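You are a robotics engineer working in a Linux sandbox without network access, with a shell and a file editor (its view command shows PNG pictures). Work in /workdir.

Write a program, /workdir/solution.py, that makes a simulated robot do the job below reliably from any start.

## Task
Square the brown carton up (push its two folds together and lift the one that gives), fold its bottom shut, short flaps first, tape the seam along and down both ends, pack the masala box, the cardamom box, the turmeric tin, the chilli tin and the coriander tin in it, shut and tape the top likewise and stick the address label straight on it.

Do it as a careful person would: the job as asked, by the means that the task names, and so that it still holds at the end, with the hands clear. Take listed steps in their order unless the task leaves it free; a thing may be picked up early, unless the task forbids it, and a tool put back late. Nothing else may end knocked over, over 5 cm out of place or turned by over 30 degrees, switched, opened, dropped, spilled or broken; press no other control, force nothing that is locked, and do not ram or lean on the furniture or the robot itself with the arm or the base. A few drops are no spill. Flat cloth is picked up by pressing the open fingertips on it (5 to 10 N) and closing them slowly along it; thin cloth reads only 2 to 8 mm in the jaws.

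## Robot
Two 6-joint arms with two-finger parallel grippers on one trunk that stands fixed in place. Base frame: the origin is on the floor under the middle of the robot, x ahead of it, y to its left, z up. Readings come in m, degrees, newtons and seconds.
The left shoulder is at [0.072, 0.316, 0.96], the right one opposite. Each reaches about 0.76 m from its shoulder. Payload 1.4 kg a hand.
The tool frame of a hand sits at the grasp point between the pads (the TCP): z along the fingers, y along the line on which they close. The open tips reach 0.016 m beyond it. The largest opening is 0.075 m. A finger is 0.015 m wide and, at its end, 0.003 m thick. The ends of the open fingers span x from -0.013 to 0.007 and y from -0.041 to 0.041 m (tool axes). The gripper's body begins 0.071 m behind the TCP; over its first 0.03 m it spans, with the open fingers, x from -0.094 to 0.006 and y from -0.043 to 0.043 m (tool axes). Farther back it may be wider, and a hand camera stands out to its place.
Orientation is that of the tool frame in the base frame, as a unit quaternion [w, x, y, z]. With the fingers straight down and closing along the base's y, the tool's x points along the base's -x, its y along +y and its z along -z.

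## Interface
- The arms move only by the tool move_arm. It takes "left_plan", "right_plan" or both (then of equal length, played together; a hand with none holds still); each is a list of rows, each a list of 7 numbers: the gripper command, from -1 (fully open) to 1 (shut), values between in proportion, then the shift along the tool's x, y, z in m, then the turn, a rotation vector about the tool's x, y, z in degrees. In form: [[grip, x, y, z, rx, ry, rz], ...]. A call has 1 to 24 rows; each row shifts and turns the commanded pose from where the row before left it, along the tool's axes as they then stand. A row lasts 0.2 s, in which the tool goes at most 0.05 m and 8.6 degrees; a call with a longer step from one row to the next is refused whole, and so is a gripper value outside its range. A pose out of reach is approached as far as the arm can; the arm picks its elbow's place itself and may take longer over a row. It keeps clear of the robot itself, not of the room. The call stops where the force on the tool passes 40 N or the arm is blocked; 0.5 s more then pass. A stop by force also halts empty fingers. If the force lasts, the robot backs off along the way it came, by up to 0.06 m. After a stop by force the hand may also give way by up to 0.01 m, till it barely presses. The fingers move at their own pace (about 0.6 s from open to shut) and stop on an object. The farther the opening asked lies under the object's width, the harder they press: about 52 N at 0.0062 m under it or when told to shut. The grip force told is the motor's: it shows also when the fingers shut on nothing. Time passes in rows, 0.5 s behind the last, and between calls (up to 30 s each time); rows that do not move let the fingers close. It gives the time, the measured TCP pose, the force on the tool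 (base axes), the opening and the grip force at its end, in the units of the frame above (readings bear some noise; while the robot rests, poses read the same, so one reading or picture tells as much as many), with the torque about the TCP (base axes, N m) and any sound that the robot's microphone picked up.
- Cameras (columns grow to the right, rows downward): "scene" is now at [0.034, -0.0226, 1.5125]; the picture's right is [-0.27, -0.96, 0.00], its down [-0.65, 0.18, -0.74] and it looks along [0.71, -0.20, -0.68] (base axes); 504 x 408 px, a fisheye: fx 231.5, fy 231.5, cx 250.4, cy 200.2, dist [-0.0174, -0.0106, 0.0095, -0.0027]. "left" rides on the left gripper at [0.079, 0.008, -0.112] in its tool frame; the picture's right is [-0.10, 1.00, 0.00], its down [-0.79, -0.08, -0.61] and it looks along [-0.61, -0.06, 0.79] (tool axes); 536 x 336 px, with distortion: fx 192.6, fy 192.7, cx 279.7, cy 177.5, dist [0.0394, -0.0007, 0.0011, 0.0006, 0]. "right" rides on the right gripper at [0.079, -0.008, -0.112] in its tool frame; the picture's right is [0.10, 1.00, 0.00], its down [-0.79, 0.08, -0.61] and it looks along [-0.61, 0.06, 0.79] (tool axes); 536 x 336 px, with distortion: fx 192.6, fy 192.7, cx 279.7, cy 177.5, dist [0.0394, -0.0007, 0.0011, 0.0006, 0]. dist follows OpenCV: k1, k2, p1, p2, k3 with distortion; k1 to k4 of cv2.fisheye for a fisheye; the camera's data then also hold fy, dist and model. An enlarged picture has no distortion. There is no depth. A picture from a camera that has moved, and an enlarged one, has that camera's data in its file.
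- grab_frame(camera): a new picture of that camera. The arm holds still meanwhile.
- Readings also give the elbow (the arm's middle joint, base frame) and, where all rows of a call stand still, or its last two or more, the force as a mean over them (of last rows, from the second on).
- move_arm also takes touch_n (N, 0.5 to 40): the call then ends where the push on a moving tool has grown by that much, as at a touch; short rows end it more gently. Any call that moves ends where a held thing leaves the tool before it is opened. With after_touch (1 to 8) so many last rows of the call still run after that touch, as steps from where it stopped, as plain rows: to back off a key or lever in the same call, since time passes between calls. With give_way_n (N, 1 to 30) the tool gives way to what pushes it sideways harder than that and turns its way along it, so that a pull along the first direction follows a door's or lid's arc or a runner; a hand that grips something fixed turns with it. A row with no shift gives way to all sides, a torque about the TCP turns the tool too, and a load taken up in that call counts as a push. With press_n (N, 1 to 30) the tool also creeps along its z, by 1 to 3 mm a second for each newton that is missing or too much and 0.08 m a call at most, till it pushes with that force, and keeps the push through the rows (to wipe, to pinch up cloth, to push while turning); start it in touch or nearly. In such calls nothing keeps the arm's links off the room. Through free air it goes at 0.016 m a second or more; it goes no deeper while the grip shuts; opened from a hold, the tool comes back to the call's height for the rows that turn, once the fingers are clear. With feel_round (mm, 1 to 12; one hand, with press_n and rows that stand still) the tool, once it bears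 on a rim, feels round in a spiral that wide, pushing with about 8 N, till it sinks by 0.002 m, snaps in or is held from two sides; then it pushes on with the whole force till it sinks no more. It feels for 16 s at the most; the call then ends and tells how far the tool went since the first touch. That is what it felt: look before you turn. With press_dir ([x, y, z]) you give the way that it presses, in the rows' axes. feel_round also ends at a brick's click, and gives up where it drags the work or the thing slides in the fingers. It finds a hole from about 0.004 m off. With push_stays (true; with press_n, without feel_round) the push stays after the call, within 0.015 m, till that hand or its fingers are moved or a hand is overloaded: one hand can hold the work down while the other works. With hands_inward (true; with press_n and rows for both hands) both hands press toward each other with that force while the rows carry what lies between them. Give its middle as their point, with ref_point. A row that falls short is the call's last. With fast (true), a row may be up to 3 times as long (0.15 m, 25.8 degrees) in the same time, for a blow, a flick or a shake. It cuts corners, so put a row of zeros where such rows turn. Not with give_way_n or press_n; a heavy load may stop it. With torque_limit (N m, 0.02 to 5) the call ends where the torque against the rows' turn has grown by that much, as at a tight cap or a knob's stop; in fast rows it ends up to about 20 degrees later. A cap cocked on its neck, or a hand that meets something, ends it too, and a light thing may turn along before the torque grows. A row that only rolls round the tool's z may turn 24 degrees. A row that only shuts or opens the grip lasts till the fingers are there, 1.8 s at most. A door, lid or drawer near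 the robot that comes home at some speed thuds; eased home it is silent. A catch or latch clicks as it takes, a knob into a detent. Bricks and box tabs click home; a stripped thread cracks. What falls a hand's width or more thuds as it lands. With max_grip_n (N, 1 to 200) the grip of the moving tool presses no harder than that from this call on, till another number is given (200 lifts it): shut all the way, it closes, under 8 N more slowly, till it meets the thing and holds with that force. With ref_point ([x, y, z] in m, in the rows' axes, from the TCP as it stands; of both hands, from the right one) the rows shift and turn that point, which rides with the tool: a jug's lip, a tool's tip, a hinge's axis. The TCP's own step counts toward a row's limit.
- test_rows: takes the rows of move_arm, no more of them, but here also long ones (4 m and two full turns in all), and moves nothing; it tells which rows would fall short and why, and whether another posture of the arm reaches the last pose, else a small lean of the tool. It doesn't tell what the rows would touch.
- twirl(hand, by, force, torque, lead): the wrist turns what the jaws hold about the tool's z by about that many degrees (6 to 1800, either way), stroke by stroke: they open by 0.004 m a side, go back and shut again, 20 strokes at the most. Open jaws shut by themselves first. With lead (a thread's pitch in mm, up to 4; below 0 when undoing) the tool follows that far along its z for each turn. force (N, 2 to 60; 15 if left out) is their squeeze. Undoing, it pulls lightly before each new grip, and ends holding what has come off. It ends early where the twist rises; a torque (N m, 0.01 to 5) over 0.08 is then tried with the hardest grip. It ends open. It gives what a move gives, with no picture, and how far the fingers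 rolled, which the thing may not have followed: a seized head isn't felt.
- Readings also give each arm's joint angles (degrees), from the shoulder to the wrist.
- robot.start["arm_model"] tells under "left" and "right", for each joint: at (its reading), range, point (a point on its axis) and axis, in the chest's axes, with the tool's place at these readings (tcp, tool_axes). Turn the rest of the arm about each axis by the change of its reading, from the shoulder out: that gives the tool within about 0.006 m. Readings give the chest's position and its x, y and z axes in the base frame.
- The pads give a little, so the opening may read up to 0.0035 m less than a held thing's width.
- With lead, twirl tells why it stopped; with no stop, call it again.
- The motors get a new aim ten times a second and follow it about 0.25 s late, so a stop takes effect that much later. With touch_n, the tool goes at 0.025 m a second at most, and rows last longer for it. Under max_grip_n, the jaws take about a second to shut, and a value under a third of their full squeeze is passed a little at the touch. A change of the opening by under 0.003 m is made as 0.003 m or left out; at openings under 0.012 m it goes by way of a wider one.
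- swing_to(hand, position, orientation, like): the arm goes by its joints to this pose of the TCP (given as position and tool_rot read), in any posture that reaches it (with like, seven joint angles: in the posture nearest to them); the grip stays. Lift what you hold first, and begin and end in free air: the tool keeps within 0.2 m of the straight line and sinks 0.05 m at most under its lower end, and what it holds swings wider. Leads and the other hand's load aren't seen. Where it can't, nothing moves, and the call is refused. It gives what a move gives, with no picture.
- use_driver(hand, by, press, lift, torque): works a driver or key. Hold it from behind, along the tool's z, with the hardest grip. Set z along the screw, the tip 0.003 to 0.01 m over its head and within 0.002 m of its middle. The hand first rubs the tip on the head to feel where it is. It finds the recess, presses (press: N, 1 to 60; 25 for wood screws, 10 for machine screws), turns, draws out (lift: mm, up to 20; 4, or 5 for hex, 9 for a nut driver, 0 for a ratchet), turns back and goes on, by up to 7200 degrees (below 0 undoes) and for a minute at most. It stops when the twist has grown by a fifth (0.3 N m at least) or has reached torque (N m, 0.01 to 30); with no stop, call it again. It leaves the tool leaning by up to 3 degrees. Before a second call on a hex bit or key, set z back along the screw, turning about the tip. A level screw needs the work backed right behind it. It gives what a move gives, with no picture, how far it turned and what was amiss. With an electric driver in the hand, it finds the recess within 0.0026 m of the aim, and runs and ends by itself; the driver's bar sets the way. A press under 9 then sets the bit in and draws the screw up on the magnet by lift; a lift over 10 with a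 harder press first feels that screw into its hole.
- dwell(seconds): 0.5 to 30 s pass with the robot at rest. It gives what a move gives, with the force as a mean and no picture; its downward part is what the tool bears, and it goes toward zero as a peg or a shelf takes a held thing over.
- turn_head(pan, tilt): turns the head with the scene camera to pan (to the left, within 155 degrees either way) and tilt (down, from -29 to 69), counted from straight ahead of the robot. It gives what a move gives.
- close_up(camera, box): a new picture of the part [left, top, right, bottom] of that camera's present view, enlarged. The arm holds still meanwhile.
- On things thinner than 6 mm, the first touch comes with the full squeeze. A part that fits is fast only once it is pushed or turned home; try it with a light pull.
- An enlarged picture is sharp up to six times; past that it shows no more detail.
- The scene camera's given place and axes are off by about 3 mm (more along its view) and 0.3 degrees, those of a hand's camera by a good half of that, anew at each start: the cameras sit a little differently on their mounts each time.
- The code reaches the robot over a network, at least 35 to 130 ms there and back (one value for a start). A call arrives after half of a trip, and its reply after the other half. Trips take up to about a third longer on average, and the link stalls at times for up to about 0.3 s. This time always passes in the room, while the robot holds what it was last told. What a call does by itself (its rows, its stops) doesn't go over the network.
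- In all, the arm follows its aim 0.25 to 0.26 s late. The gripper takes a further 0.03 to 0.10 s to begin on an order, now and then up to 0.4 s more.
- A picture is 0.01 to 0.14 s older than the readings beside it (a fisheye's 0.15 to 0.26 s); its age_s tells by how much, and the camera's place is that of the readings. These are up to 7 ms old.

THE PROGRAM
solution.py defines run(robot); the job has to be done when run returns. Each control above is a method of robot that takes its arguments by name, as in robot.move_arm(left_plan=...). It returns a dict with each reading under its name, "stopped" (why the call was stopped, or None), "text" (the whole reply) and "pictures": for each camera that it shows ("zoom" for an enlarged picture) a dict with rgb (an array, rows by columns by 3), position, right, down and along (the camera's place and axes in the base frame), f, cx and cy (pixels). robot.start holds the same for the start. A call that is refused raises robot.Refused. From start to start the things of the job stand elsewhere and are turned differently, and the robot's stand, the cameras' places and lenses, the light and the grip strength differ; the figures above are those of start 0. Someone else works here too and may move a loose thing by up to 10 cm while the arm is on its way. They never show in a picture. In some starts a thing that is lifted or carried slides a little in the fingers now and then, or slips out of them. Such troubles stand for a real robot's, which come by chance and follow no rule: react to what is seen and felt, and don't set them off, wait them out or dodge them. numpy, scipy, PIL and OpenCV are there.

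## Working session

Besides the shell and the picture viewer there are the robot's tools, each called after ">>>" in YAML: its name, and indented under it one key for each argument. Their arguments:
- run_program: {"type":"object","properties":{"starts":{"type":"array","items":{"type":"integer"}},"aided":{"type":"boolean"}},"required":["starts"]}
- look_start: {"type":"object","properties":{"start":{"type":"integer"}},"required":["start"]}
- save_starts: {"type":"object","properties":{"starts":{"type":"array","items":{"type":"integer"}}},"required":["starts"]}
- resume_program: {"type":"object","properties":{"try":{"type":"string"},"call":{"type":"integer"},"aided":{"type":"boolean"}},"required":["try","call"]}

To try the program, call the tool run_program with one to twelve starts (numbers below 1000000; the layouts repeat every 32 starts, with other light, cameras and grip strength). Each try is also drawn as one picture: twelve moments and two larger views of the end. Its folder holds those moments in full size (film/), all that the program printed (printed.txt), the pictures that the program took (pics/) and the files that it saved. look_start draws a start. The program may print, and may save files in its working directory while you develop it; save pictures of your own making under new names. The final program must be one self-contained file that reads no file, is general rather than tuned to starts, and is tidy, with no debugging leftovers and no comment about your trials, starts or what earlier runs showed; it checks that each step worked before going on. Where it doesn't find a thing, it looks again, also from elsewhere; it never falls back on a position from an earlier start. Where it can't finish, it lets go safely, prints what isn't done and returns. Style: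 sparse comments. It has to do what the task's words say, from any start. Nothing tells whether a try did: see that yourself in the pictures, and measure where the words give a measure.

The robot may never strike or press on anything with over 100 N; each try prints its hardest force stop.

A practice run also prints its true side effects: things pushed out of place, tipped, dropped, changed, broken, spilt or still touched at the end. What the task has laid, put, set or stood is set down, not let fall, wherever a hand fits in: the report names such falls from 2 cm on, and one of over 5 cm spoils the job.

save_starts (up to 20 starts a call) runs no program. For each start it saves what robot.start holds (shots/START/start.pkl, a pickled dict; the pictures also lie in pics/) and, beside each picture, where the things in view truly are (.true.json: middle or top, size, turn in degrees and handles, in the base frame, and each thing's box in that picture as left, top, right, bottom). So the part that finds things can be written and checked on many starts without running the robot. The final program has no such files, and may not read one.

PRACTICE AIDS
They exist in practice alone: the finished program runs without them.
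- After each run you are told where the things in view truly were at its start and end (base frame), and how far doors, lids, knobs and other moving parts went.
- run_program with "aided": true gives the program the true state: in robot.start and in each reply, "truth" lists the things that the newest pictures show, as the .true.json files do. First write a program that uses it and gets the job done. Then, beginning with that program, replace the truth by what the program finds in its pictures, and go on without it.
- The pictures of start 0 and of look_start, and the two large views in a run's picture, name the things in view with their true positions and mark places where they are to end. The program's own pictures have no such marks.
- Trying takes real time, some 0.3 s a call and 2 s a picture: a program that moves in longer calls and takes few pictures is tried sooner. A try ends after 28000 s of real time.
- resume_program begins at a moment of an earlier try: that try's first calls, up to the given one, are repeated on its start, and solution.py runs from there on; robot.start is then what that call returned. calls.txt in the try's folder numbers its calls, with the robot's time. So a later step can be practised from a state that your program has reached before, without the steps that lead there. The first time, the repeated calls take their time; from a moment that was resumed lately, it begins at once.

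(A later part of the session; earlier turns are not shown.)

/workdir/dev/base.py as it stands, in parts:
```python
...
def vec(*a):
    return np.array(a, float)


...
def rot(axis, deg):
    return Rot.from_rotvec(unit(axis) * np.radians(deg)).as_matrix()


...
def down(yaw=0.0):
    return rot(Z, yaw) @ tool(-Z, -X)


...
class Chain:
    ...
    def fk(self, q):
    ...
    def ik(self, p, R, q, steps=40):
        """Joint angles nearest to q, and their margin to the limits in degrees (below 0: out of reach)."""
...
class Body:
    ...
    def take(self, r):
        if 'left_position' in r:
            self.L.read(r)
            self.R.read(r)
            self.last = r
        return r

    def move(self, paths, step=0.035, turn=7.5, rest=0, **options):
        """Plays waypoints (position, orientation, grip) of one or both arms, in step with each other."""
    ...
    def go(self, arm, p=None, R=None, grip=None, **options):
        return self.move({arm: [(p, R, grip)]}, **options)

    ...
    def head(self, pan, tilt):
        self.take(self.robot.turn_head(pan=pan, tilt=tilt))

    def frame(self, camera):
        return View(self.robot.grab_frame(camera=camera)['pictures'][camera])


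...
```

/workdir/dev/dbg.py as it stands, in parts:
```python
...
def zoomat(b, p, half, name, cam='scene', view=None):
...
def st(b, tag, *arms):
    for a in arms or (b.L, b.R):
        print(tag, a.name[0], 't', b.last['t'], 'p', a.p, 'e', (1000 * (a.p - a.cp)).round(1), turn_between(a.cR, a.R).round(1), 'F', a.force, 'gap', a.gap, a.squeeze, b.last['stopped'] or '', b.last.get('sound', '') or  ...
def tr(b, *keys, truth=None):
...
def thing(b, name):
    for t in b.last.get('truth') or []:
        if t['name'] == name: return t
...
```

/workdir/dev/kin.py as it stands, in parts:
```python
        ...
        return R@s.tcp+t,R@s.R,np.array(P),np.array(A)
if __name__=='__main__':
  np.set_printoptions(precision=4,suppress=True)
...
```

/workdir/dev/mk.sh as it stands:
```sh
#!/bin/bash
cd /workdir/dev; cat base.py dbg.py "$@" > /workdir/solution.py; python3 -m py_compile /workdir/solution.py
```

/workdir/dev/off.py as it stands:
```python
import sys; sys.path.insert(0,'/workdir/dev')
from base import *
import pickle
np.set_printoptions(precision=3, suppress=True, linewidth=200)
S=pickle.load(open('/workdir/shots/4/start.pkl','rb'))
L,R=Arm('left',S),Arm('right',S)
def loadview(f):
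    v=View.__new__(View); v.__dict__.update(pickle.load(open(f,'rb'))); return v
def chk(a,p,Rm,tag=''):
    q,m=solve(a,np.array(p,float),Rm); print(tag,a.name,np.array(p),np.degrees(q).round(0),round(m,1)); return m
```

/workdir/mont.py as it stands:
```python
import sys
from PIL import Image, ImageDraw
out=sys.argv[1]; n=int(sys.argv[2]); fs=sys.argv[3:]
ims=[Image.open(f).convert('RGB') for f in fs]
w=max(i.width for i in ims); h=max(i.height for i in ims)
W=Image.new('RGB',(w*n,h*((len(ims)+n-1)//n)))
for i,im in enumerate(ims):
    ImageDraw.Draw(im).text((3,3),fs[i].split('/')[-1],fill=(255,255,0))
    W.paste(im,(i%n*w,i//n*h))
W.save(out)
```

View /tmp/a.png

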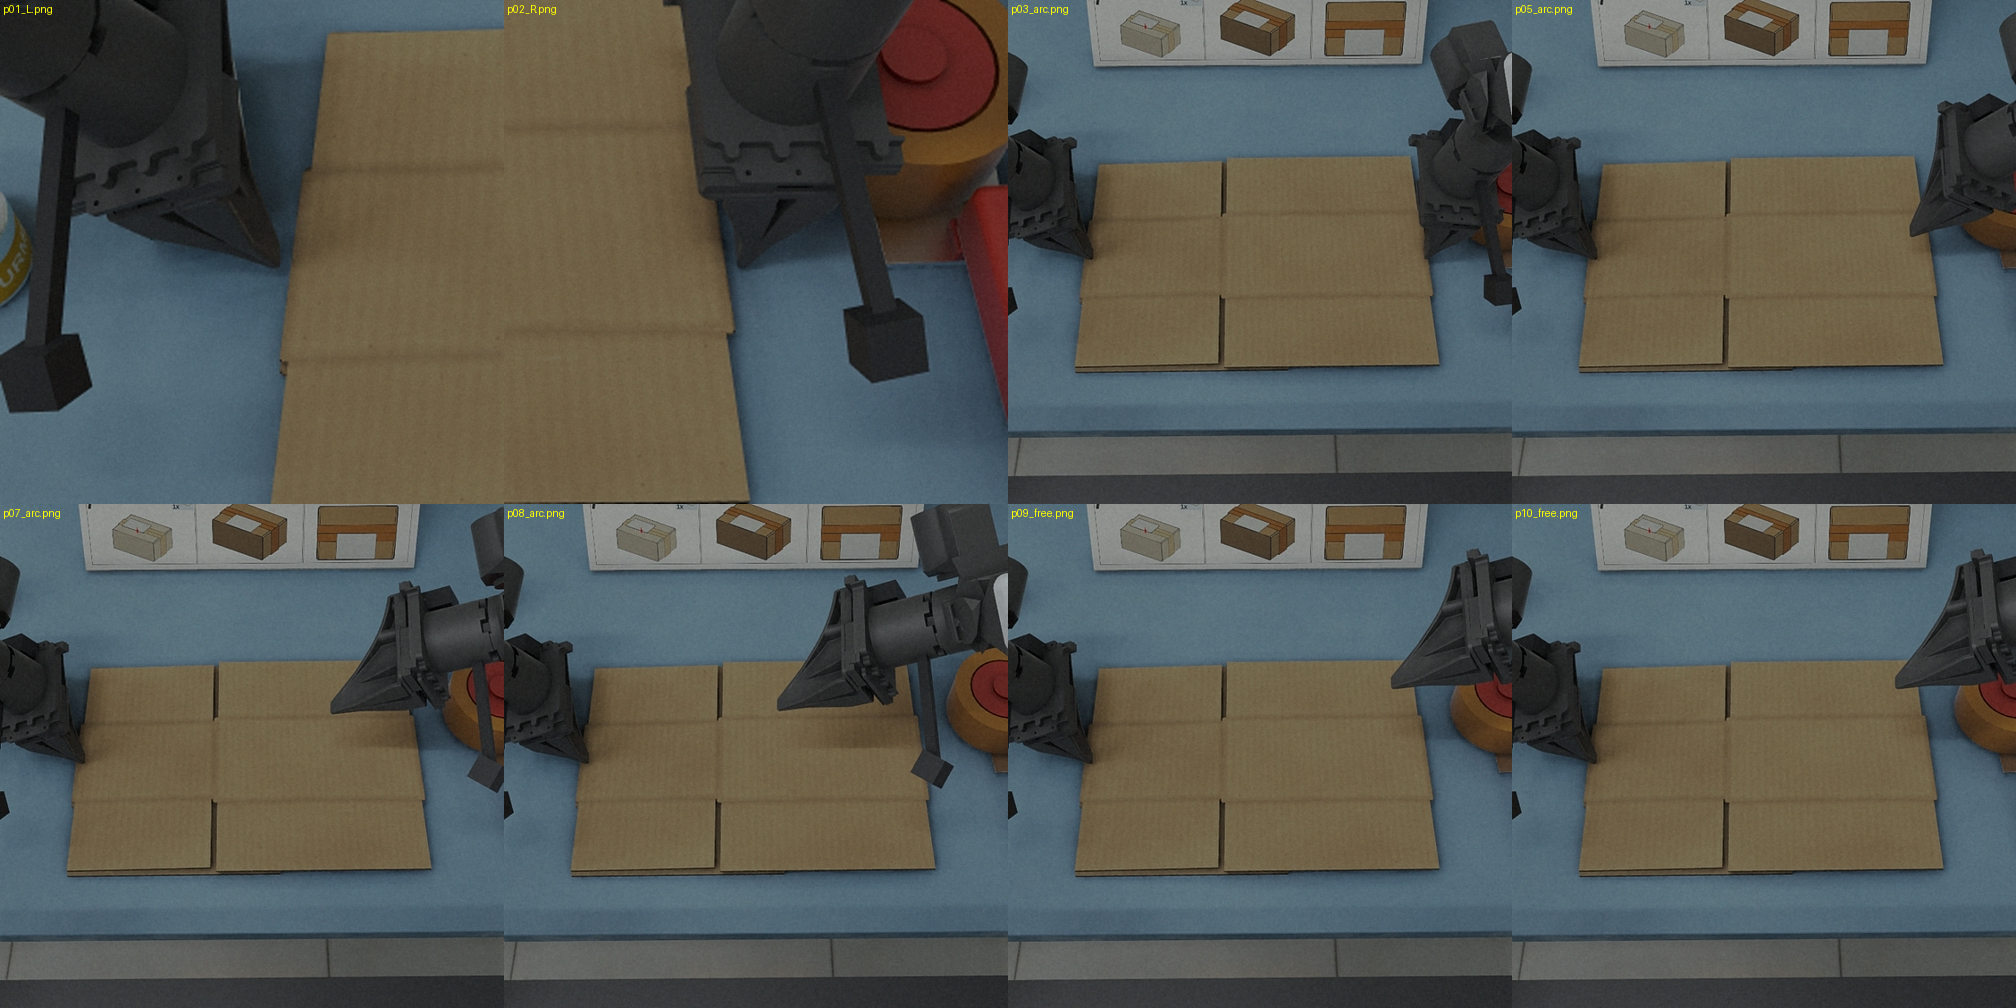

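```bash
cd /workdir/dev; cat > lay.py <<'E'
from off import *
import json
def layout(s):
    T={}
    for c in ['scene','left','right']:
        for t in json.load(open(f'/workdir/shots/{s}/pics/000_{c}.true.json'))['things']: T[t['name']]=t
    return T
def flat(T):
    t=T['brown carton inside']; u=rot(Z,t['yaw'])@X; w=rot(Z,t['yaw'])@Y
    return np.array(t['top'])*vec(1,1,0)+0.045*w+0.075*u,u,w
if __name__=='__main__':
  W=np.full((4*420,8*260,3),255,np.uint8)
  for s in range(32):
    T=layout(s); c,u,w=flat(T)
    def px(p): return (int(s%8*260+130-(p[1])*190),int(s//8*420+300-p[0]*190))
    im=np.full((330,520,3),255,np.uint8)
    def px(p): return (int(260-p[1]*380),int(330-p[0]*380))
    def rect(c,u,w,a,b,col): cv2.polylines(im,[np.array([px(c+u*i*a/2+w*j*b/2) for i,j in((1,1),(1,-1),(-1,-1),(-1,1))])],True,col,2)
    rect(c,u,w,0.37,0.25,(0,100,160)); rect(c,u,w,0.37,0.1,(0,100,160))
    for k,t in T.items():
        if 'size' in t and 'carton' not in k:
            if 'tin' in k: cv2.circle(im,px(t['centre']),10,(0,150,0),2)
            else: rect(np.array(t['centre']),rot(Z,t['yaw'])@X,rot(Z,t['yaw'])@Y,*t['size'][:2],(0,0,255) if 'gun' in k else (200,0,0))
    for y in(0.3,-0.3): cv2.circle(im,px((0.06,y)),5,(0,0,0),-1); cv2.circle(im,px((0.06,y)),int(0.48*380),(200,200,200),1)
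    cv2.putText(im,'%d yaw %d'%(s,T['brown carton inside']['yaw']),(5,20),0,0.7,(0,0,0),2); cv2.rectangle(im,(0,0),(519,329),(0,0,0),1)
    globals().setdefault('ims',[]).append(im)
  cv2.imwrite('/tmp/a.png',cv2.resize(np.vstack([np.hstack(ims[i:i+4]) for i in range(0,32,4)]),None,fx=.7,fy=.7,interpolation=cv2.INTER_AREA))
E
python3 lay.py
```

```text
(no output)
```

View /tmp/a.png

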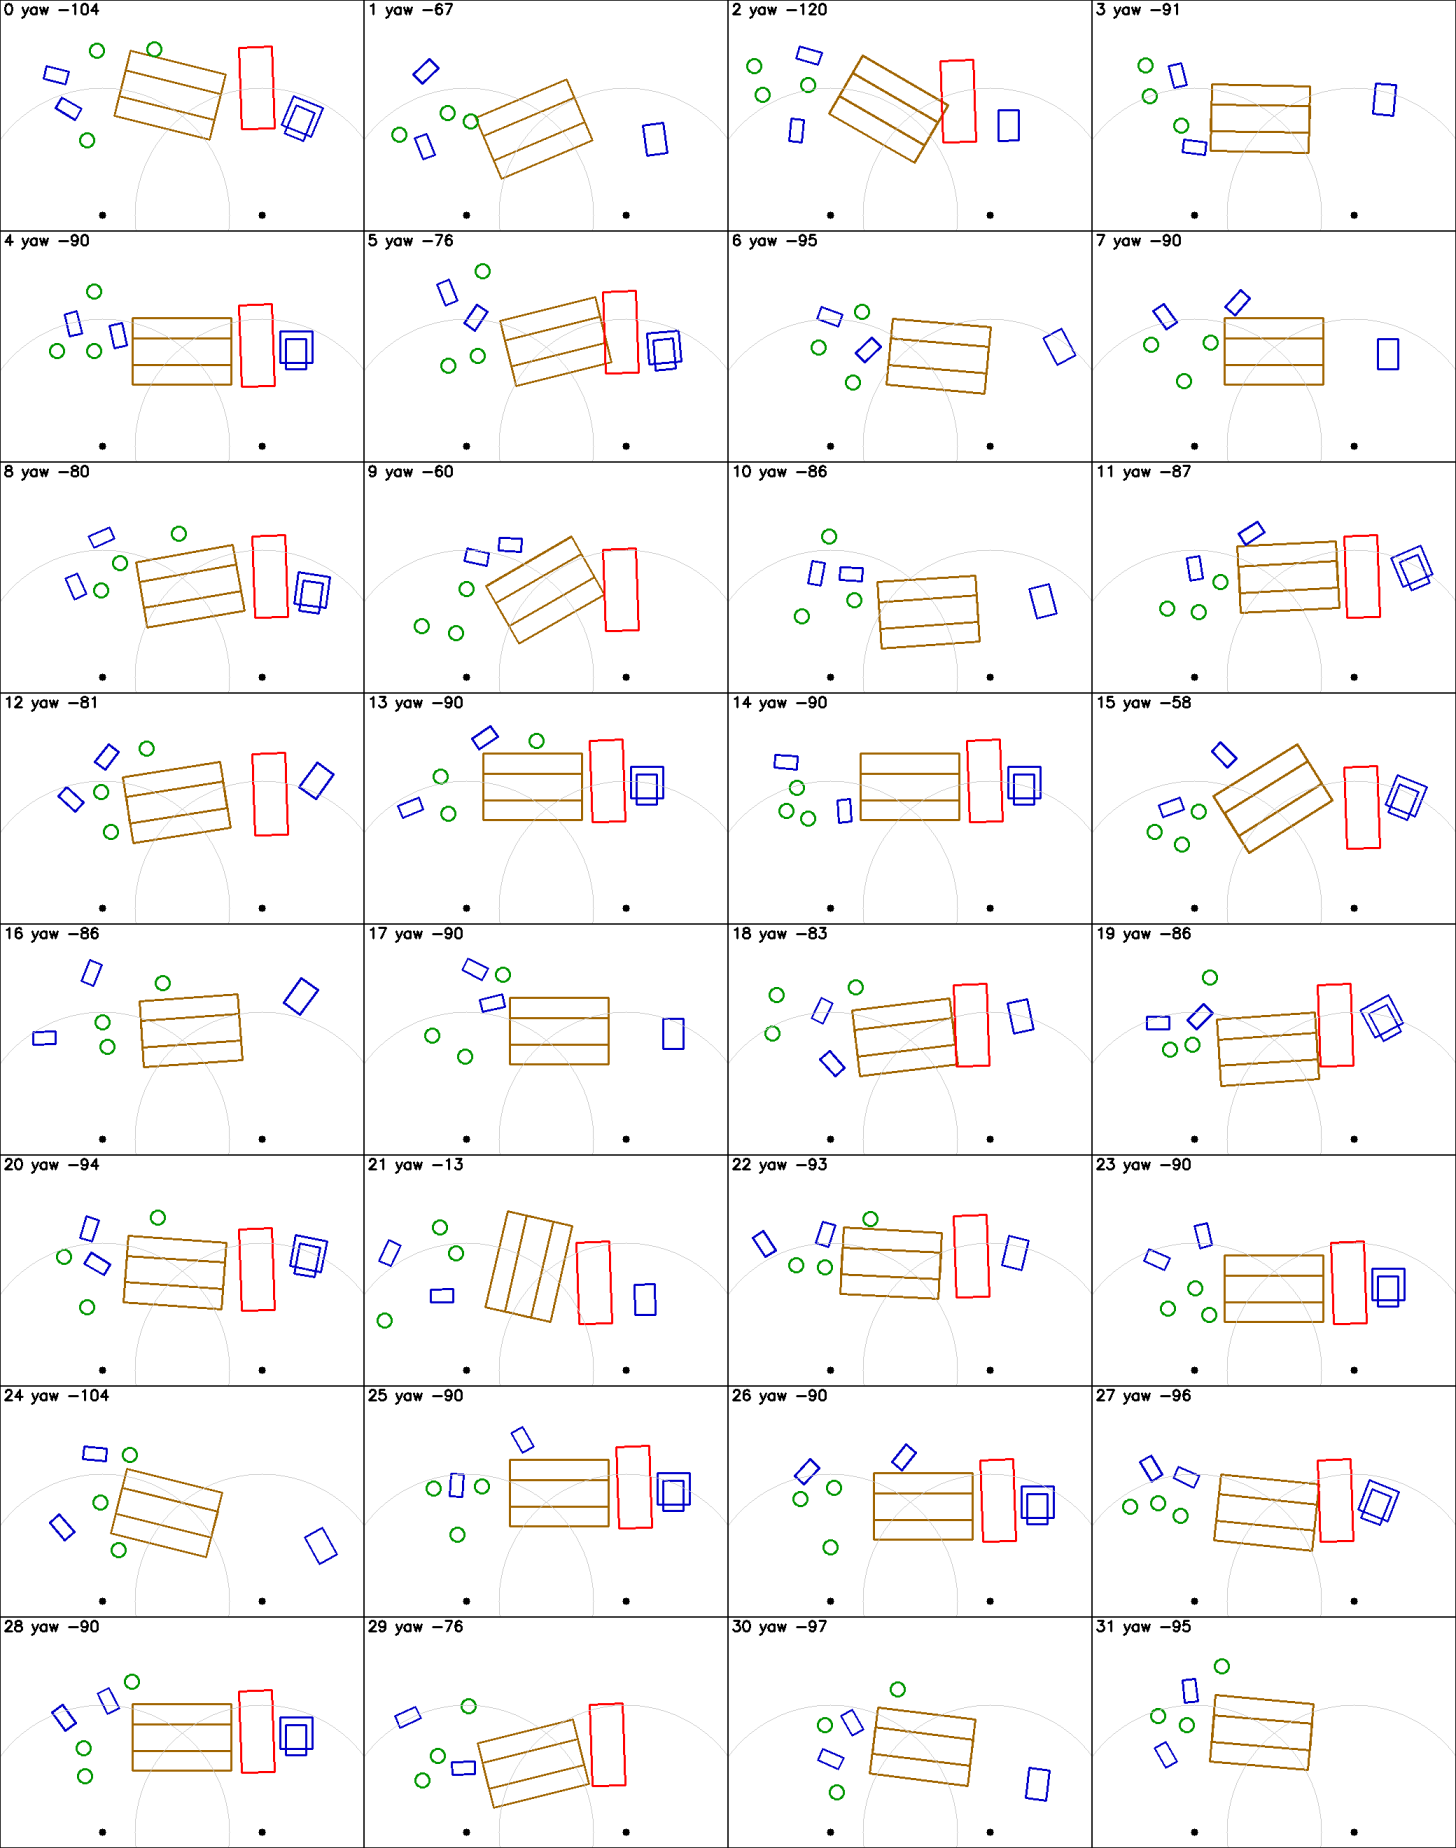

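```bash
cd /workdir/dev; ls; cat > e3.py <<'E'
def run(robot):
    b = Body(robot); L, R = b.L, b.R
    b.head(0, 58)
    RL = rot(X, -35) @ rot(Y, -5) @ down(); RR = rot(X, 5) @ rot(Y, -5) @ down()
    b.move({L: [(vec(0.405, 0.205, 0.85), RL, 1), (vec(0.405, 0.205, 0.775),)], R: [(vec(0.405, -0.197, 0.86), RR, 1), (vec(0.405, -0.197, 0.775),)]})
    st(b, 'above')
    b.move({L: [(vec(0.405, 0.205, 0.750),)], R: [(vec(0.405, -0.197, 0.752),)]}, step=0.005); st(b, 'down')
    b.go(L, L.cp - 0.012 * Y, step=0.004)
    for i in range(8):
        b.go(R, R.cp + 0.004 * Y, rest=1); st(b, 'in', R); print('      L', L.p, L.force); tr(b, 'now', 'brown carton')
        if R.force[1] < -8: break
    v = b.frame('scene'); b.sceneview = v
    zoomat(b, L.p, 25, 'L'); zoomat(b, R.p, 25, 'R')
    p0 = R.cp.copy()
    for k, ang in enumerate([5, 10, 20, 35, 50, 70, 90]):
        a = np.radians(ang)
        b.go(R, p0 + vec(0, 0.15 * (1 - np.cos(a)) + 0.002, 0.135 * np.sin(a)), rot(X, min(ang, 55)) @ RR, step=0.006); st(b, 'arc%d' % ang, R)
        zoomat(b, vec(0.4, 0, 0.8), 70, 'arc'); tr(b, 'now', 'brown carton', truth=b.truth)
    b.go(R, R.cp + vec(0, -0.1, 0.03), step=0.01)
    for i in range(2):
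        b.take(robot.dwell(seconds=3))
        zoomat(b, vec(0.4, 0, 0.8), 70, 'free'); tr(b, 'now', 'brown carton', truth=b.truth)
E
./mk.sh e3.py
```

```text
base.py
calib0.py
dbg.py
e1.py
e2.py
e3.py
e4.py
kin.py
lay.py
mk.sh
off.py
ov.py
```

>>> run_program:
  starts: [28]
  aided: true

```text
start 28: the program ran to its end; ended at 40 s after 35 calls; force stops 2, the hardest at 42 N; side effects: none; picture: runs/011_start28/film.png
truly, at the start (base frame, m): brown carton middle [0.415, 0.075, 0.742], turned -90.0 degrees; masala box middle [0.49, 0.444, 0.758], turned -144.0 degrees; brown carton inside top [0.37, 0.075, 0.818], turned -90.0 degrees; cardamom box middle [0.553, 0.277, 0.758], turned 27.0 degrees; turmeric tin middle [0.27, 0.364, 0.76], turned -55.0 degrees; chilli tin middle [0.374, 0.37, 0.76], turned 18.0 degrees; coriander tin middle [0.624, 0.187, 0.76], turned -115.0 degrees; address label middle [0.405, -0.43, 0.815], turned -90.0 degrees; label feeder middle [0.431, -0.43, 0.777], turned -90.0 degrees; red tape gun middle [0.438, -0.281, 0.769], turned 2.0 degrees; brown carton left bottom flap middle [0.33, 0.11, 0.748], turned to 0.0 degrees (shut 90.0, open 0.0); brown carton left wall middle [0.415, 0.11, 0.748], turned to 2.0 degrees (shut 90.0, open 0.0); brown carton front bottom flap middle [0.326, 0.075, 0.742], turned to 0.0 degrees (shut 90.0, open 0.0); brown carton left top flap middle [0.5, 0.11, 0.748], turned to 0.0 degrees (shut 90.0, open 0.0); brown carton right bottom flap middle [0.33, -0.11, 0.744], turned to -0.0 degrees (shut 90.0, open 0.0); brown carton front top flap middle [0.504, 0.075, 0.742], turned to 0.0 degrees (shut 90.0, open 0.0)
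truly, at the end (base frame, m): brown carton middle [0.425, 0.11, 0.742], turned -85.0 degrees; masala box middle [0.49, 0.444, 0.758], turned -144.0 degrees; brown carton inside top [0.38, 0.106, 0.819], turned -85.0 degrees; cardamom box middle [0.553, 0.277, 0.758], turned 27.0 degrees; turmeric tin middle [0.27, 0.364, 0.76], turned -55.0 degrees; chilli tin middle [0.374, 0.37, 0.76], turned 18.0 degrees; coriander tin middle [0.624, 0.187, 0.76], turned -115.0 degrees; address label middle [0.405, -0.43, 0.815], turned -90.0 degrees; red tape gun middle [0.438, -0.281, 0.769], turned 2.0 degrees; brown carton left wall middle [0.422, 0.145, 0.748], turned to 2.0 degrees (shut 90.0, open 0.0); brown carton left bottom flap middle [0.337, 0.138, 0.748], turned to 0.0 degrees (shut 90.0, open 0.0); brown carton left top flap middle [0.507, 0.152, 0.748], turned to 0.0 degrees (shut 90.0, open 0.0); brown carton front bottom flap middle [0.336, 0.102, 0.742], turned to 0.1 degrees (shut 90.0, open 0.0); brown carton front top flap middle [0.513, 0.117, 0.742], turned to -0.0 degrees (shut 90.0, open 0.0); brown carton right wall middle [0.44, -0.075, 0.744], turned to 2.0 degrees (shut 90.0, open 0.0); brown carton right bottom flap middle [0.356, -0.082, 0.744], turned to -0.1 degrees (shut 90.0, open 0.0)
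truly, parts that move: brown carton left bottom flap turns from 90 (shut) to 0 (open) degrees: 0 at the start, 0 to 0 on the way, 0 at the end; brown carton left wall turns from 90 (shut) to 0 (open) degrees: 2 at the start, 2 to 12.5 on the way, 2 at the end; brown carton front bottom flap turns from 90 (shut) to 0 (open) degrees: 0 at the start, 0 to 0.1 on the way, 0.1 at the end; brown carton left top flap turns from 90 (shut) to 0 (open) degrees: 0 at the start, 0 to 0 on the way, 0 at the end; brown carton right bottom flap turns from 90 (shut) to 0 (open) degrees: -0 at the start, -0.1 to -0 on the way, -0.1 at the end; brown carton front top flap turns from 90 (shut) to 0 (open) degrees: 0 at the start, 0 to 0 on the way, -0 at the end; brown carton right wall turns from 90 (shut) to 0 (open) degrees: 2 at the start, 2 to 12.5 on the way, 2 at the end; brown carton back wall turns from 90 (shut) to 0 (open) degrees: 178 at the start, 167.5 to 178 on the way, 168.4 at the end
.1766  0.771 ] e [ -2.5 -15.9  -4.4] [ 4.9  0.3 -0. ] F [ 3.8 -3.6 -1.5] gap 0.0 38.1  
   truth: bbf=0; brown carton [0.416, 0.081, 0.746] yaw -90.0 tilt 2; bw=178; lbf=0; ltf=0; lw=2; rbf=-0; rw=2
arc20 r t 18.8 p [ 0.4029 -0.1767  0.7881] e [ -2.1 -22.7 -10.1] [ 7.4  0.  -0.6] F [ 3.4 -6.5 -1.6] gap 0.0 37.7  
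   truth: bbf=0; brown carton [0.416, 0.082, 0.751] yaw -90.0 tilt 5; bw=178; lbf=0; ltf=0; lw=2; rbf=-0; rw=2
arc35 r t 21.0 p [ 0.4039 -0.1723  0.8059] e [ -1.1 -36.4 -23.5] [12.5 -0.5 -0.9] F [ -0.3 -14.7   0.2] gap 0.0 37.9  
   truth: bbf=0; brown carton [0.417, 0.085, 0.756] yaw -90.0 tilt 8; bw=178; lbf=0; ltf=0; lw=2; rbf=-0; rw=2
arc50 r t 23.2 p [ 0.4164 -0.1591  0.8119] e [ 11.4 -49.7 -43.5] [19.  -4.7 -3.5] F [  2.2 -28.5   3.4] gap 0.0 37.5  
   truth: bbf=0; brown carton [0.421, 0.096, 0.758] yaw -88.0 tilt 8; bw=178; lbf=0; ltf=0; lw=2; rbf=-0; rw=2
   [t=24.7] stops so far: 1, the hardest at 42 N
   [t=24.7] STOP stopped in row 4 (right hand): the force on the tool passed its limit at 42 N (the readings are from after the stop); the commanded pose is now the measured one
arc70 r t 24.7 p [ 0.4291 -0.1614  0.8138] e [0. 0. 0.] [0. 0. 0.] F [-3.1 -7.9  0.8] gap 0.0 0.0 stopped in row 4 (right hand): the force on the tool passed its limit at 42 N (the readings are from after the stop); the commanded pose is now the measured one 
   truth: bbf=0; brown carton [0.425, 0.098, 0.759] yaw -86.0 tilt 9; bw=178; lbf=0; ltf=0; lw=2; rbf=-0; rw=2
   [t=28.3] stops so far: 1, the hardest at 42 N
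   [t=29.6] stops so far: 2, the hardest at 42 N
   [t=29.6] STOP stopped in row 4 (right hand): the force on the tool passed its limit at 41 N (the readings are from after the stop); the commanded pose is now the measured one
arc90 r t 29.6 p [ 0.4306 -0.1456  0.8132] e [0. 0. 0.] [0. 0. 0.] F [ 1.5 -4.6  0.5] gap 0.0 0.1 stopped in row 4 (right hand): the force on the tool passed its limit at 41 N (the readings are from after the stop); the commanded pose is now the measured one 
   truth: bbf=0; brown carton [0.425, 0.111, 0.751] yaw -85.0 tilt 5; bw=168; lbf=0; ltf=0; lw=12; rbf=-0; rw=12
   [t=32.6] stops so far: 2, the hardest at 42 N
   [t=36.3] stops so far: 2, the hardest at 42 N
   truth: brown carton [0.425, 0.11, 0.742] yaw -85.0 tilt 0; fbf=0; ftf=-0; lbf=0; ltf=0; lw=2; rbf=-0; rw=2
   [t=40.0] stops so far: 2, the hardest at 42 N
   truth: brown carton [0.425, 0.11, 0.742] yaw -85.0 tilt 0; fbf=0; ftf=-0; lbf=0; ltf=0; lw=2; rbf=-0; rw=2
```

```bash
cd /workdir/runs/011_start28; head -36 printed.txt | grep -v truth | cut -c1-160; python3 /workdir/mont.py /tmp/a.png 3 p01*.png p02*.png p04*.png p06*png p07*png p09*png
```

```text
above l t 3.7 p [0.4032 0.2064 0.7765] e [-1.8  1.4  1.5] [-0.8  0.9  0. ] F [-0.7  0.3  1.2] gap 0.0 44.7  
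above r t 3.7 p [ 0.3999 -0.1984  0.7795] e [-5.1 -1.4  4.5] [ 0.6  0.8 -0.3] F [-0.5  0.1  1.9] gap 0.0 38.6  
down l t 5.3 p [0.4037 0.2063 0.7513] e [-1.3  1.3  1.3] [-0.7  0.3  0.3] F [-0.6  2.5  4.5] gap 0.0 44.8  
down r t 5.3 p [ 0.4035 -0.1974  0.7559] e [-1.5 -0.4  3.9] [ 0.4  0.2 -0.5] F [-1.5 -0.2  6.6] gap 0.0 38.2  
in r t 7.5 p [ 0.403  -0.1952  0.7559] e [-2.  -2.2  3.9] [ 0.3  0.2 -0.7] F [-2.5 -2.6  7.9] gap 0.0 37.4  
      L [0.4042 0.1996 0.7513] [0.5 8.7 8.8]
in r t 8.4 p [ 0.4029 -0.1946  0.7556] e [-2.1 -5.6  3.6] [ 0.8  0.2 -0.8] F [-0.3 -3.  10.9] gap 0.0 37.9  
      L [0.4045 0.1994 0.7513] [0.8 7.5 8.6]
in r t 9.4 p [ 0.4028 -0.1935  0.7554] e [-2.2 -8.5  3.4] [ 1.9  0.2 -1.1] F [-2.4 -5.2 11.5] gap 0.0 38.1  
      L [0.4045 0.1991 0.7513] [0.4 7.8 8. ]
in r t 10.3 p [ 0.4028 -0.1928  0.7557] e [ -2.2 -11.8   3.7] [ 2.6  0.2 -1.5] F [-1.5 -6.1  9.7] gap 0.0 38.3  
      L [0.4045 0.1989 0.7513] [0.2 6.8 7.7]
in r t 11.3 p [ 0.4026 -0.1923  0.7554] e [ -2.4 -15.3   3.4] [ 3.7  0.2 -1.7] F [-2.7 -7.5 10.4] gap 0.0 38.3  
      L [0.4043 0.1986 0.7514] [0.4 7.  7.7]
in r t 12.3 p [ 0.4027 -0.1915  0.7555] e [ -2.3 -18.5   3.5] [ 4.3  0.1 -2. ] F [-1.8 -8.  10.2] gap 0.0 38.1  
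      L [0.4044 0.1984 0.7514] [0.2 5.8 7.2]
in r t 13.2 p [ 0.4025 -0.1874  0.7557] e [ -2.5 -18.4   3.7] [ 4.6  0.1 -1.9] F [-3.1 -7.6  9.2] gap 0.0 37.8  
      L [0.4043 0.1983 0.7514] [0.4 5.4 6.6]
in r t 14.2 p [ 0.4025 -0.1856  0.7554] e [ -2.5 -20.6   3.4] [ 5.1  0.4 -2.3] F [-2.7 -9.3  9.3] gap 0.0 38.1  
      L [0.4044 0.1981 0.7514] [0.7 5.2 6.5]
arc5 r t 15.9 p [ 0.4013 -0.1762  0.7595] e [ -3.7 -13.8  -4.3] [ 4.5  0.6 -0.7] F [ 1.1 -3.4 -2. ] gap 0.0 38.9  
arc10 r t 17.1 p [ 0.4025 -0.1766  0.771 ] e [ -2.5 -15.9  -4.4] [ 4.9  0.3 -0. ] F [ 3.8 -3.6 -1.5] gap 0.0 38.1  
arc20 r t 18.8 p [ 0.4029 -0.1767  0.7881] e [ -2.1 -22.7 -10.1] [ 7.4  0.  -0.6] F [ 3.4 -6.5 -1.6] gap 0.0 37.7  
arc35 r t 21.0 p [ 0.4039 -0.1723  0.8059] e [ -1.1 -36.4 -23.5] [12.5 -0.5 -0.9] F [ -0.3 -14.7   0.2] gap 0.0 37.9  
```

View /tmp/a.png

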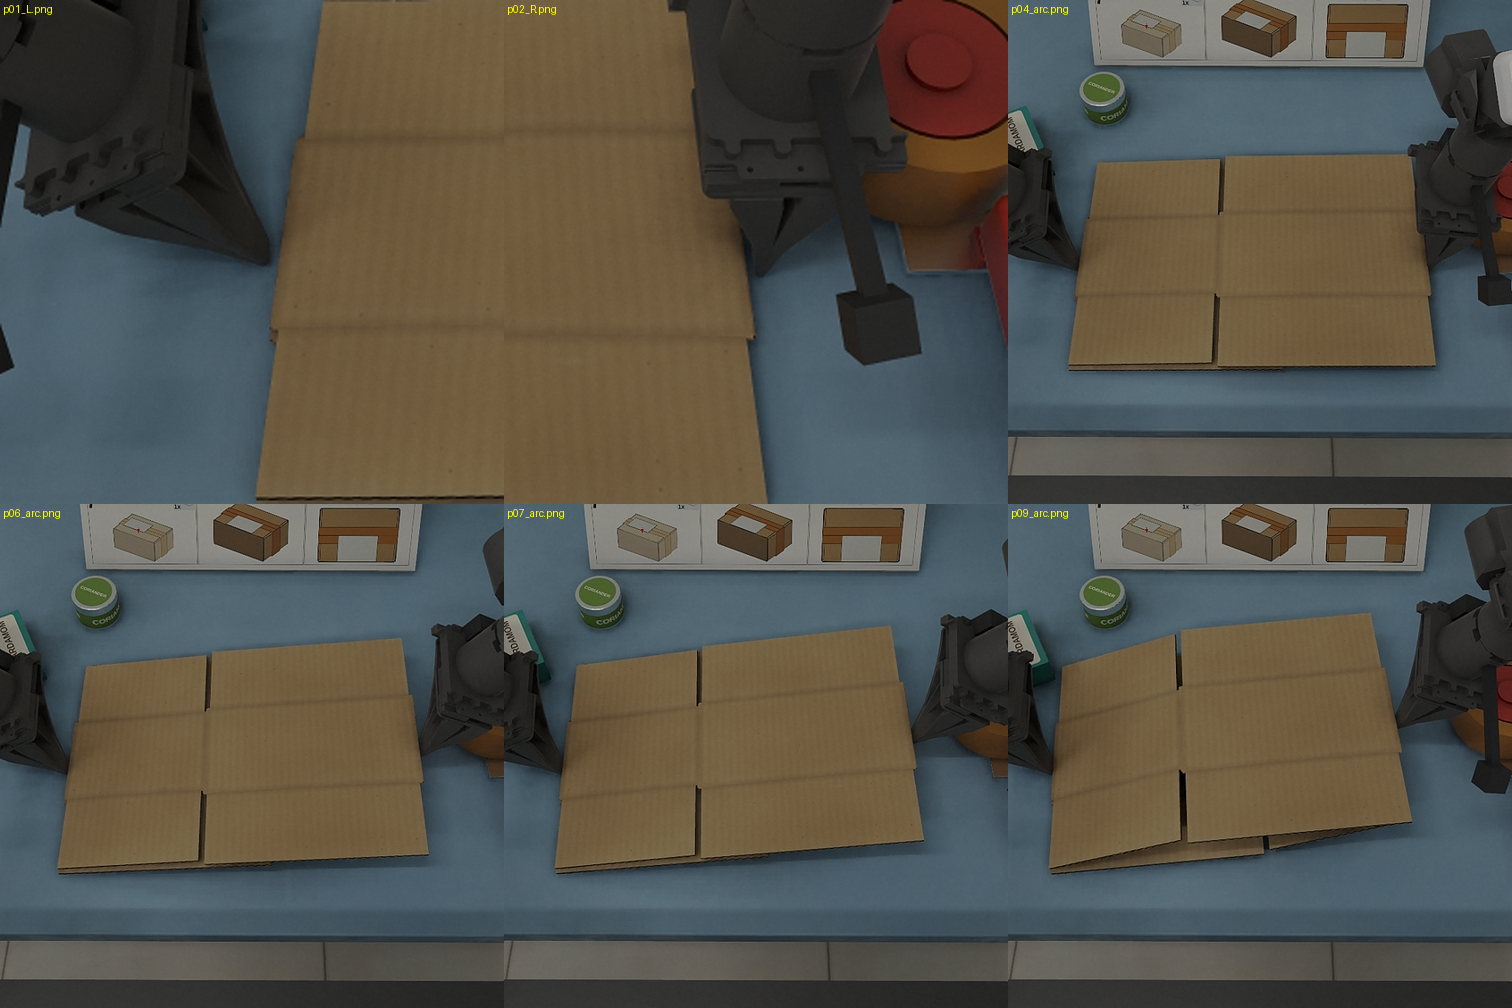

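```bash
cd /workdir/dev; cat >> dbg.py <<'E'
JLOG = []
_move = Body.move
def _logmove(self, paths, *a, **k):
    r = _move(self, paths, *a, **k)
    if not r:
        for arm in paths:
            qc, _ = arm.chain.ik(arm.cp, arm.cR, arm.q)
            p, _, P, A = arm.chain.fk(arm.q)
            tau = np.cross(A, p - P) @ arm.force + A @ arm.torque
            JLOG.append((arm.name, self.last['t'], arm.q.copy(), qc - arm.q, tau))
        pickle.dump(JLOG, open('jlog.pkl', 'wb'))
    return r
Body.move = _logmove
_KNOWN += ('stops so far',)
E
cat > e5.py <<'E'
def run(robot):
    b = Body(robot); L, R = b.L, b.R
    b.head(0, 58)
    RL = rot(X, -40) @ rot(Y, -5) @ down(); RR = rot(X, 5) @ rot(Y, -5) @ down()
    b.move({L: [(vec(0.415, 0.255, 0.85), RL, 1), (vec(0.415, 0.255, 0.775),)], R: [(vec(0.415, -0.197, 0.86), RR, 1), (vec(0.415, -0.197, 0.775),)]})
    b.move({L: [(vec(0.415, 0.255, 0.751),)], R: [(vec(0.415, -0.197, 0.757),)]}, step=0.005); st(b, 'down')
    b.go(R, R.cp + 0.06 * Y, step=0.008); tr(b, 'now', 'brown carton')
    RR = rot(X, 30) @ rot(Y, -5) @ down()
    b.go(R, vec(0.415, -0.16, 0.76), RR)
    b.go(R, vec(0.415, -0.16, 0.748), step=0.003); st(b, 'down', R)
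    z0 = R.p[2]
    for dz in (0.004, 0.006, 0.008, 0.002):
        b.go(R, vec(0.415, -0.16, z0 + dz), RR, step=0.01)
        b.go(R, vec(0.415, -0.14, z0 + dz), RR, step=0.01)
        b.go(R, R.cp + (z0 + dz - R.p[2]) * Z)
        c = R.cp.copy(); l = L.cp.copy()
        for k in range(1, 7):
            b.move({R: [(c + (0.012 + 0.008 * k) * Y, rot(X, 2.0 * k) @ RR)], L: [(l - 0.006 * k * Y, rot(X, -1.5 * k) @ RL)]}, step=0.005)
            w = thing(b, 'brown carton left wall')
            print(dz, k, 'R', R.p, R.force, 'L', L.p, L.force, w and w['now'], thing(b, 'brown carton')['tilt'])
            if w and w['now'] > 4: break
        zoomat(b, vec(0.4, 0.05, 0.8), 70, 'arc')
        if w and w['now'] > 4: break
        b.move({R: [(c, RR)], L: [(l, RL)]})
E
./mk.sh e5.py
```

```text
(no output)
```

>>> run_program:
  starts: [28]
  aided: true

```text
start 28: the program ran to its end; ended at 61 s after 51 calls; force stops 12, the hardest at 48 N; side effects: none; picture: runs/012_start28/film.png
truly, at the start (base frame, m): brown carton middle [0.415, 0.075, 0.742], turned -90.0 degrees; masala box middle [0.49, 0.444, 0.758], turned -144.0 degrees; brown carton inside top [0.37, 0.075, 0.818], turned -90.0 degrees; cardamom box middle [0.553, 0.277, 0.758], turned 27.0 degrees; turmeric tin middle [0.27, 0.364, 0.76], turned -55.0 degrees; chilli tin middle [0.374, 0.37, 0.76], turned 18.0 degrees; coriander tin middle [0.624, 0.187, 0.76], turned -115.0 degrees; address label middle [0.405, -0.43, 0.815], turned -90.0 degrees; label feeder middle [0.431, -0.43, 0.777], turned -90.0 degrees; red tape gun middle [0.438, -0.281, 0.769], turned 2.0 degrees; brown carton left bottom flap middle [0.33, 0.11, 0.748], turned to 0.0 degrees (shut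 90.0, open 0.0); brown carton left wall middle [0.415, 0.11, 0.748], turned to 2.0 degrees (shut 90.0, open 0.0); brown carton front bottom flap middle [0.326, 0.075, 0.742], turned to 0.0 degrees (shut 90.0, open 0.0); brown carton left top flap middle [0.5, 0.11, 0.748], turned to 0.0 degrees (shut 90.0, open 0.0); brown carton right bottom flap middle [0.33, -0.11, 0.744], turned to -0.0 degrees (shut 90.0, open 0.0); brown carton front top flap middle [0.504, 0.075, 0.742], turned to 0.0 degrees (shut 90.0, open 0.0)
truly, at the end (base frame, m): brown carton middle [0.417, 0.125, 0.742], turned -89.0 degrees; masala box middle [0.49, 0.444, 0.758], turned -144.0 degrees; brown carton inside top [0.372, 0.124, 0.818], turned -89.0 degrees; cardamom box middle [0.554, 0.282, 0.758], turned 23.0 degrees; turmeric tin middle [0.27, 0.364, 0.76], turned -55.0 degrees; chilli tin middle [0.374, 0.37, 0.76], turned 18.0 degrees; coriander tin middle [0.624, 0.187, 0.76], turned -115.0 degrees; address label middle [0.405, -0.43, 0.815], turned -90.0 degrees; brown carton right wall middle [0.421, -0.061, 0.744], turned to 2.0 degrees (shut 90.0, open 0.0); brown carton left wall middle [0.416, 0.16, 0.748], turned to 2.0 degrees (shut 90.0, open 0.0); brown carton right bottom flap middle [0.336, -0.062, 0.744], turned to -0.0 degrees (shut 90.0, open 0.0); brown carton back wall middle [0.42, -0.025, 0.751], turned to 178.0 degrees (shut 90.0, open 0.0); brown carton left top flap middle [0.501, 0.162, 0.748], turned to 0.0 degrees (shut 90.0, open 0.0); brown carton left bottom flap middle [0.331, 0.158, 0.748], turned to 0.0 degrees (shut 90.0, open 0.0); red tape gun middle [0.439, -0.281, 0.769], turned 2.0 degrees; brown carton back bottom flap middle [0.332, -0.027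, 0.751], turned to 0.0 degrees (shut 90.0, open 0.0)
truly, parts that move: brown carton left bottom flap turns from 90 (shut) to 0 (open) degrees: 0 at the start, 0 to 0 on the way, 0 at the end; brown carton left wall turns from 90 (shut) to 0 (open) degrees: 2 at the start, 2 to 2.1 on the way, 2 at the end; brown carton front bottom flap turns from 90 (shut) to 0 (open) degrees: 0 at the start, 0 to 0 on the way, 0 at the end; brown carton left top flap turns from 90 (shut) to 0 (open) degrees: 0 at the start, 0 to 0 on the way, 0 at the end; brown carton right bottom flap turns from 90 (shut) to 0 (open) degrees: -0 at the start, -0 to -0 on the way, -0 at the end; brown carton front top flap turns from 90 (shut) to 0 (open) degrees: 0 at the start, 0 to 0 on the way, 0 at the end; brown carton right wall turns from 90 (shut) to 0 (open) degrees: 2 at the start, 2 to 2.1 on the way, 2 at the end; brown carton back wall turns from 90 (shut) to 0 (open) degrees: 178 at the start, 177.9 to 178 on the way, 178 at the end
5  0.2491 0.7505] [1.2 8.  5.6] 2.0 0
0.008 1 R [ 0.4117 -0.1322  0.7602] [ -1.3 -13.1   8.4] L [0.4145 0.2491 0.7507] [2.1 7.3 3.2] 2.0 0
0.008 2 R [ 0.411  -0.131   0.7582] [  1.4 -15.9  10. ] L [0.4145 0.2483 0.7501] [ 2.9 11.8  8.9] 2.0 0
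0.008 3 R [ 0.4102 -0.1296  0.7576] [  1.5 -22.   18.5] L [0.4144 0.2469 0.7494] [ 0.  17.9 14.3] 2.0 0
0.008 4 R [ 0.4098 -0.1283  0.7553] [  3.5 -28.   26.8] L [0.4144 0.2463 0.7491] [-0.7 19.  17.7] 2.0 0
   [t=43.0] STOP stopped in row 2 (right hand): the force on the tool passed its limit at 48 N (the readings are from after the stop); the commanded pose is now the measured one
0.008 5 R [ 0.4104 -0.1321  0.7565] [ 3.4 -6.4  7. ] L [0.4149 0.2484 0.7503] [0.6 7.6 5.8] 2.0 0
   [t=45.4] STOP stopped in row 10 (right hand): the force on the tool passed its limit at 47 N (the readings are from after the stop); the commanded pose is now the measured one
0.008 6 R [ 0.4102 -0.1321  0.7564] [ 0.5 -7.4  8.3] L [0.415  0.2484 0.7501] [-2.7  5.9  5.7] 2.0 0
   [t=50.8] STOP stopped in row 4 (right hand): the force on the tool passed its limit at 41 N (the readings are from after the stop); the commanded pose is now the measured one
0.002 1 R [ 0.4178 -0.1398  0.7572] [ 2.4 -0.6  3.4] L [0.4143 0.2485 0.7511] [ 2.3  0.5 -0.5] 2.0 0
0.002 2 R [ 0.4158 -0.1358  0.7555] [  3.4 -20.6  26.1] L [0.4149 0.2445 0.7506] [-3.8  0.5  0.8] 2.0 0
   [t=53.7] STOP stopped in row 2 (right hand): the force on the tool passed its limit at 43 N (the readings are from after the stop); the commanded pose is now the measured one
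0.002 3 R [ 0.417  -0.1385  0.7568] [ 1.  -6.3  8.6] L [0.4158 0.2446 0.7508] [-0.8  1.4  2. ] 2.0 0
   [t=55.8] STOP stopped in row 8 (right hand): the force on the tool passed its limit at 43 N (the readings are from after the stop); the commanded pose is now the measured one
0.002 4 R [ 0.4171 -0.1386  0.7566] [ 1.2 -5.9  8.3] L [0.4159 0.2441 0.7504] [-0.7  2.1  2.7] 2.0 0
   [t=58.0] STOP stopped in row 8 (right hand): the force on the tool passed its limit at 43 N (the readings are from after the stop); the commanded pose is now the measured one
0.002 5 R [ 0.4171 -0.1389  0.7567] [ 1.5 -5.4  8.6] L [0.416  0.2437 0.7503] [3.5 4.3 2.1] 2.0 0
   [t=60.1] STOP stopped in row 8 (right hand): the force on the tool passed its limit at 45 N (the readings are from after the stop); the commanded pose is now the measured one
0.002 6 R [ 0.4171 -0.1389  0.7567] [ 0.1 -7.4  8.2] L [0.4157 0.2432 0.7503] [0.  4.6 2.7] 2.0 0
```

```bash
cd /workdir/dev; python3 - <<'E'
import pickle,numpy as np
np.set_printoptions(precision=2,suppress=True,linewidth=200)
J=pickle.load(open('../runs/012_start28/jlog.pkl','rb'))
for n,t,q,dq,tau in J[:30]: print(n[0],t,np.degrees(dq),tau)
E
head -12 ../runs/012_start28/printed.txt | cut -c1-150
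```

```text
l 3.7 [-0.15  0.23  0.46 -1.15 -0.73 -0.67] [ 0.08 -0.27  0.09  0.23 -0.08  0.09]
r 3.7 [-0.26  0.41  0.21 -1.82 -0.43  0.34] [ 0.11 -0.54 -0.14  0.18 -0.05 -0.01]
l 5.3 [-0.15  0.26 -0.09 -0.24 -0.63 -0.66] [-0.34 -0.66 -0.06  0.3  -0.07  0.12]
r 5.3 [-0.26  0.42  0.08 -0.6  -0.33  0.25] [ 0.2  -0.97 -0.34  0.19 -0.07 -0.01]
r 7.5 [-0.1   0.13 -0.02  0.52  0.16  0.58] [-0.29  0.02  1.25  1.04  0.1  -0.15]
r 8.8 [-0.21  0.22 -0.2  -0.37 -1.71 -0.92] [-0.14 -0.36 -0.2   0.03 -0.01  0.04]
r 10.2 [-0.11  0.9  -0.27 -0.65  0.88 -0.52] [-0.19 -3.81 -0.48  0.86 -0.31  0.03]
r 11.2 [-0.11 -0.23 -0.29  0.79  0.57 -0.52] [-0.25 -0.45 -0.92 -0.55  0.11  0.04]
r 12.2 [-0.02  0.04 -0.41 -0.3   0.43  0.71] [-0.05 -0.01 -0.05 -0.02 -0.03 -0.  ]
r 12.9 [-0.11 -0.08 -0.33 -0.06  0.33  0.41] [ 0.19  0.49  0.55  0.25 -0.05 -0.01]
r 14.3 [ 0.31  0.41 -0.25 -1.53 -1.9   1.47] [-1.66 -1.    0.77  0.96  0.21 -0.15]
l 14.3 [ 0.23  0.34  0.05 -0.5  -1.32  0.09] [-0.23 -0.87  0.24  0.61 -0.19  0.11]
r 15.3 [ 0.64  0.47  0.16 -2.99 -3.59  2.01] [-3.88 -2.47 -0.13  0.84  0.75 -0.35]
l 15.3 [ 0.53  0.54  0.2  -0.95 -2.52  0.48] [-2.47 -2.94 -1.06  0.51  0.07 -0.02]
r 16.3 [ 0.98  0.77  0.46 -4.86 -5.24  3.01] [-5.54 -5.61 -1.44  1.03  0.68 -0.31]
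l 16.3 [ 0.93  0.74  0.45 -1.55 -3.61  1.  ] [-4.91 -4.52 -1.8   0.65  0.51 -0.11]
r 17.3 [ 1.34  1.31  0.27 -5.97 -6.58  3.6 ] [-9.23 -8.28 -3.08  0.84  1.4  -0.47]
l 17.3 [ 1.25  1.05  0.41 -1.92 -4.7   1.36] [-7.58 -6.3  -2.53  0.87  0.84 -0.27]
r 21.4 [-0.51 -0.58  0.08  0.74  0.43 -1.48] [-0.08  0.18 -0.32 -0.27  0.07  0.08]
l 21.4 [-0.15 -0.04 -0.39  0.47  0.76 -0.67] [-1.76 -1.19 -1.62 -0.68  0.31 -0.08]
r 22.6 [-0.51 -0.75 -0.11  1.53  0.67 -0.92] [ 0.2  -0.66 -1.35 -0.78 -0.    0.04]
r 23.5 [-0.42 -0.37 -0.53  0.33  1.03  0.51] [ 0.03  0.41  0.37  0.13  0.06 -0.03]
r 24.3 [-0.42 -0.69 -0.47  0.89  0.93  0.31] [-0.13  0.94  0.29 -0.13  0.27 -0.15]
r 25.7 [ 0.31  0.01 -0.4  -1.57 -2.4   2.07] [-3.96 -1.92 -0.1   0.62  0.98 -0.37]
l 25.7 [-0.07  0.05  0.05 -0.12 -0.72 -0.2 ] [-1.33 -1.51 -0.38  0.42  0.03  0.03]
r 26.6 [ 0.64  0.37 -0.19 -3.04 -4.19  2.71] [-5.72 -3.22 -0.3   1.02  1.27 -0.49]
l 26.6 [ 0.11  0.42  0.19 -0.61 -2.21  0.16] [-4.16 -3.09 -1.29  0.44  0.53 -0.1 ]
r 27.8 [ 0.88  0.66  0.03 -4.72 -5.95  3.61] [-7.56 -5.55 -0.51  1.7   1.35 -0.63]
l 27.8 [ 0.43  0.74  0.15 -0.95 -3.41  0.5 ] [-6.07 -5.59 -2.26  0.75  0.52 -0.16]
r 34.8 [-0.31 -0.48 -0.28  0.38 -0.56 -0.68] [-0.09  0.28 -0.67 -0.56  0.22  0.06]
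down l t 5.3 p [0.4142 0.2554 0.752 ] e [-0.8  0.4  1. ] [-0.6  0.3 -0.6] F [-0.7  0.9  2.6] gap 0.0 44.8  
down r t 5.3 p [ 0.4145 -0.1966  0.76  ] e [-0.5  0.4  3. ] [ 0.3 -0.  -0.6] F [-0.6  0.3  3.1] gap 0.0 38.1  
   truth: bbf=0; brown carton [0.414, 0.122, 0.742] yaw -89.0 tilt 0; bw=178; lbf=0; ltf=0; lw=2; rbf=-0; rw=2
down r t 10.2 p [ 0.4133 -0.1571  0.7545] e [-1.7  2.9  6.5] [-0.9  0.3  0.6] F [-4.9 -2.2 13. ] gap 0.0 38.3  
0.004 1 R [ 0.4117 -0.1284  0.7576] [-2.9 -6.3  5.3] L [0.4148 0.2537 0.7509] [-2.   0.9  4. ] 2.0 0
0.004 2 R [ 0.4122 -0.1269  0.7562] [ -1.  -11.9   9.1] L [0.4149 0.2525 0.7504] [-1.5  7.3  9.3] 2.0 0
0.004 3 R [ 0.4115 -0.1261  0.7552] [ -0.7 -16.5  18.4] L [0.4147 0.2514 0.75  ] [-2.1 14.3 13.9] 2.0 0
0.004 4 R [ 0.411  -0.1245  0.7546] [  2.7 -25.5  25.5] L [0.4144 0.2498 0.7493] [-3.2 22.2 19.3] 2.0 0
   [t=18.3] STOP stopped in row 2 (right hand): the force on the tool passed its limit at 47 N (the readings are from after the stop); the commanded p
0.004 5 R [ 0.4115 -0.1275  0.756 ] [ 0.3 -5.2  7.3] L [0.4147 0.2525 0.7505] [-0.6  9.2  6.7] 2.0 0
   [t=20.3] STOP stopped in row 8 (right hand): the force on the tool passed its limit at 45 N (the readings are from after the stop); the commanded p
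0.004 6 R [ 0.4117 -0.1278  0.756 ] [ 1.  -6.3  8.8] L [0.4148 0.2529 0.7506] [-0.2  8.4  7.4] 2.1 0
```

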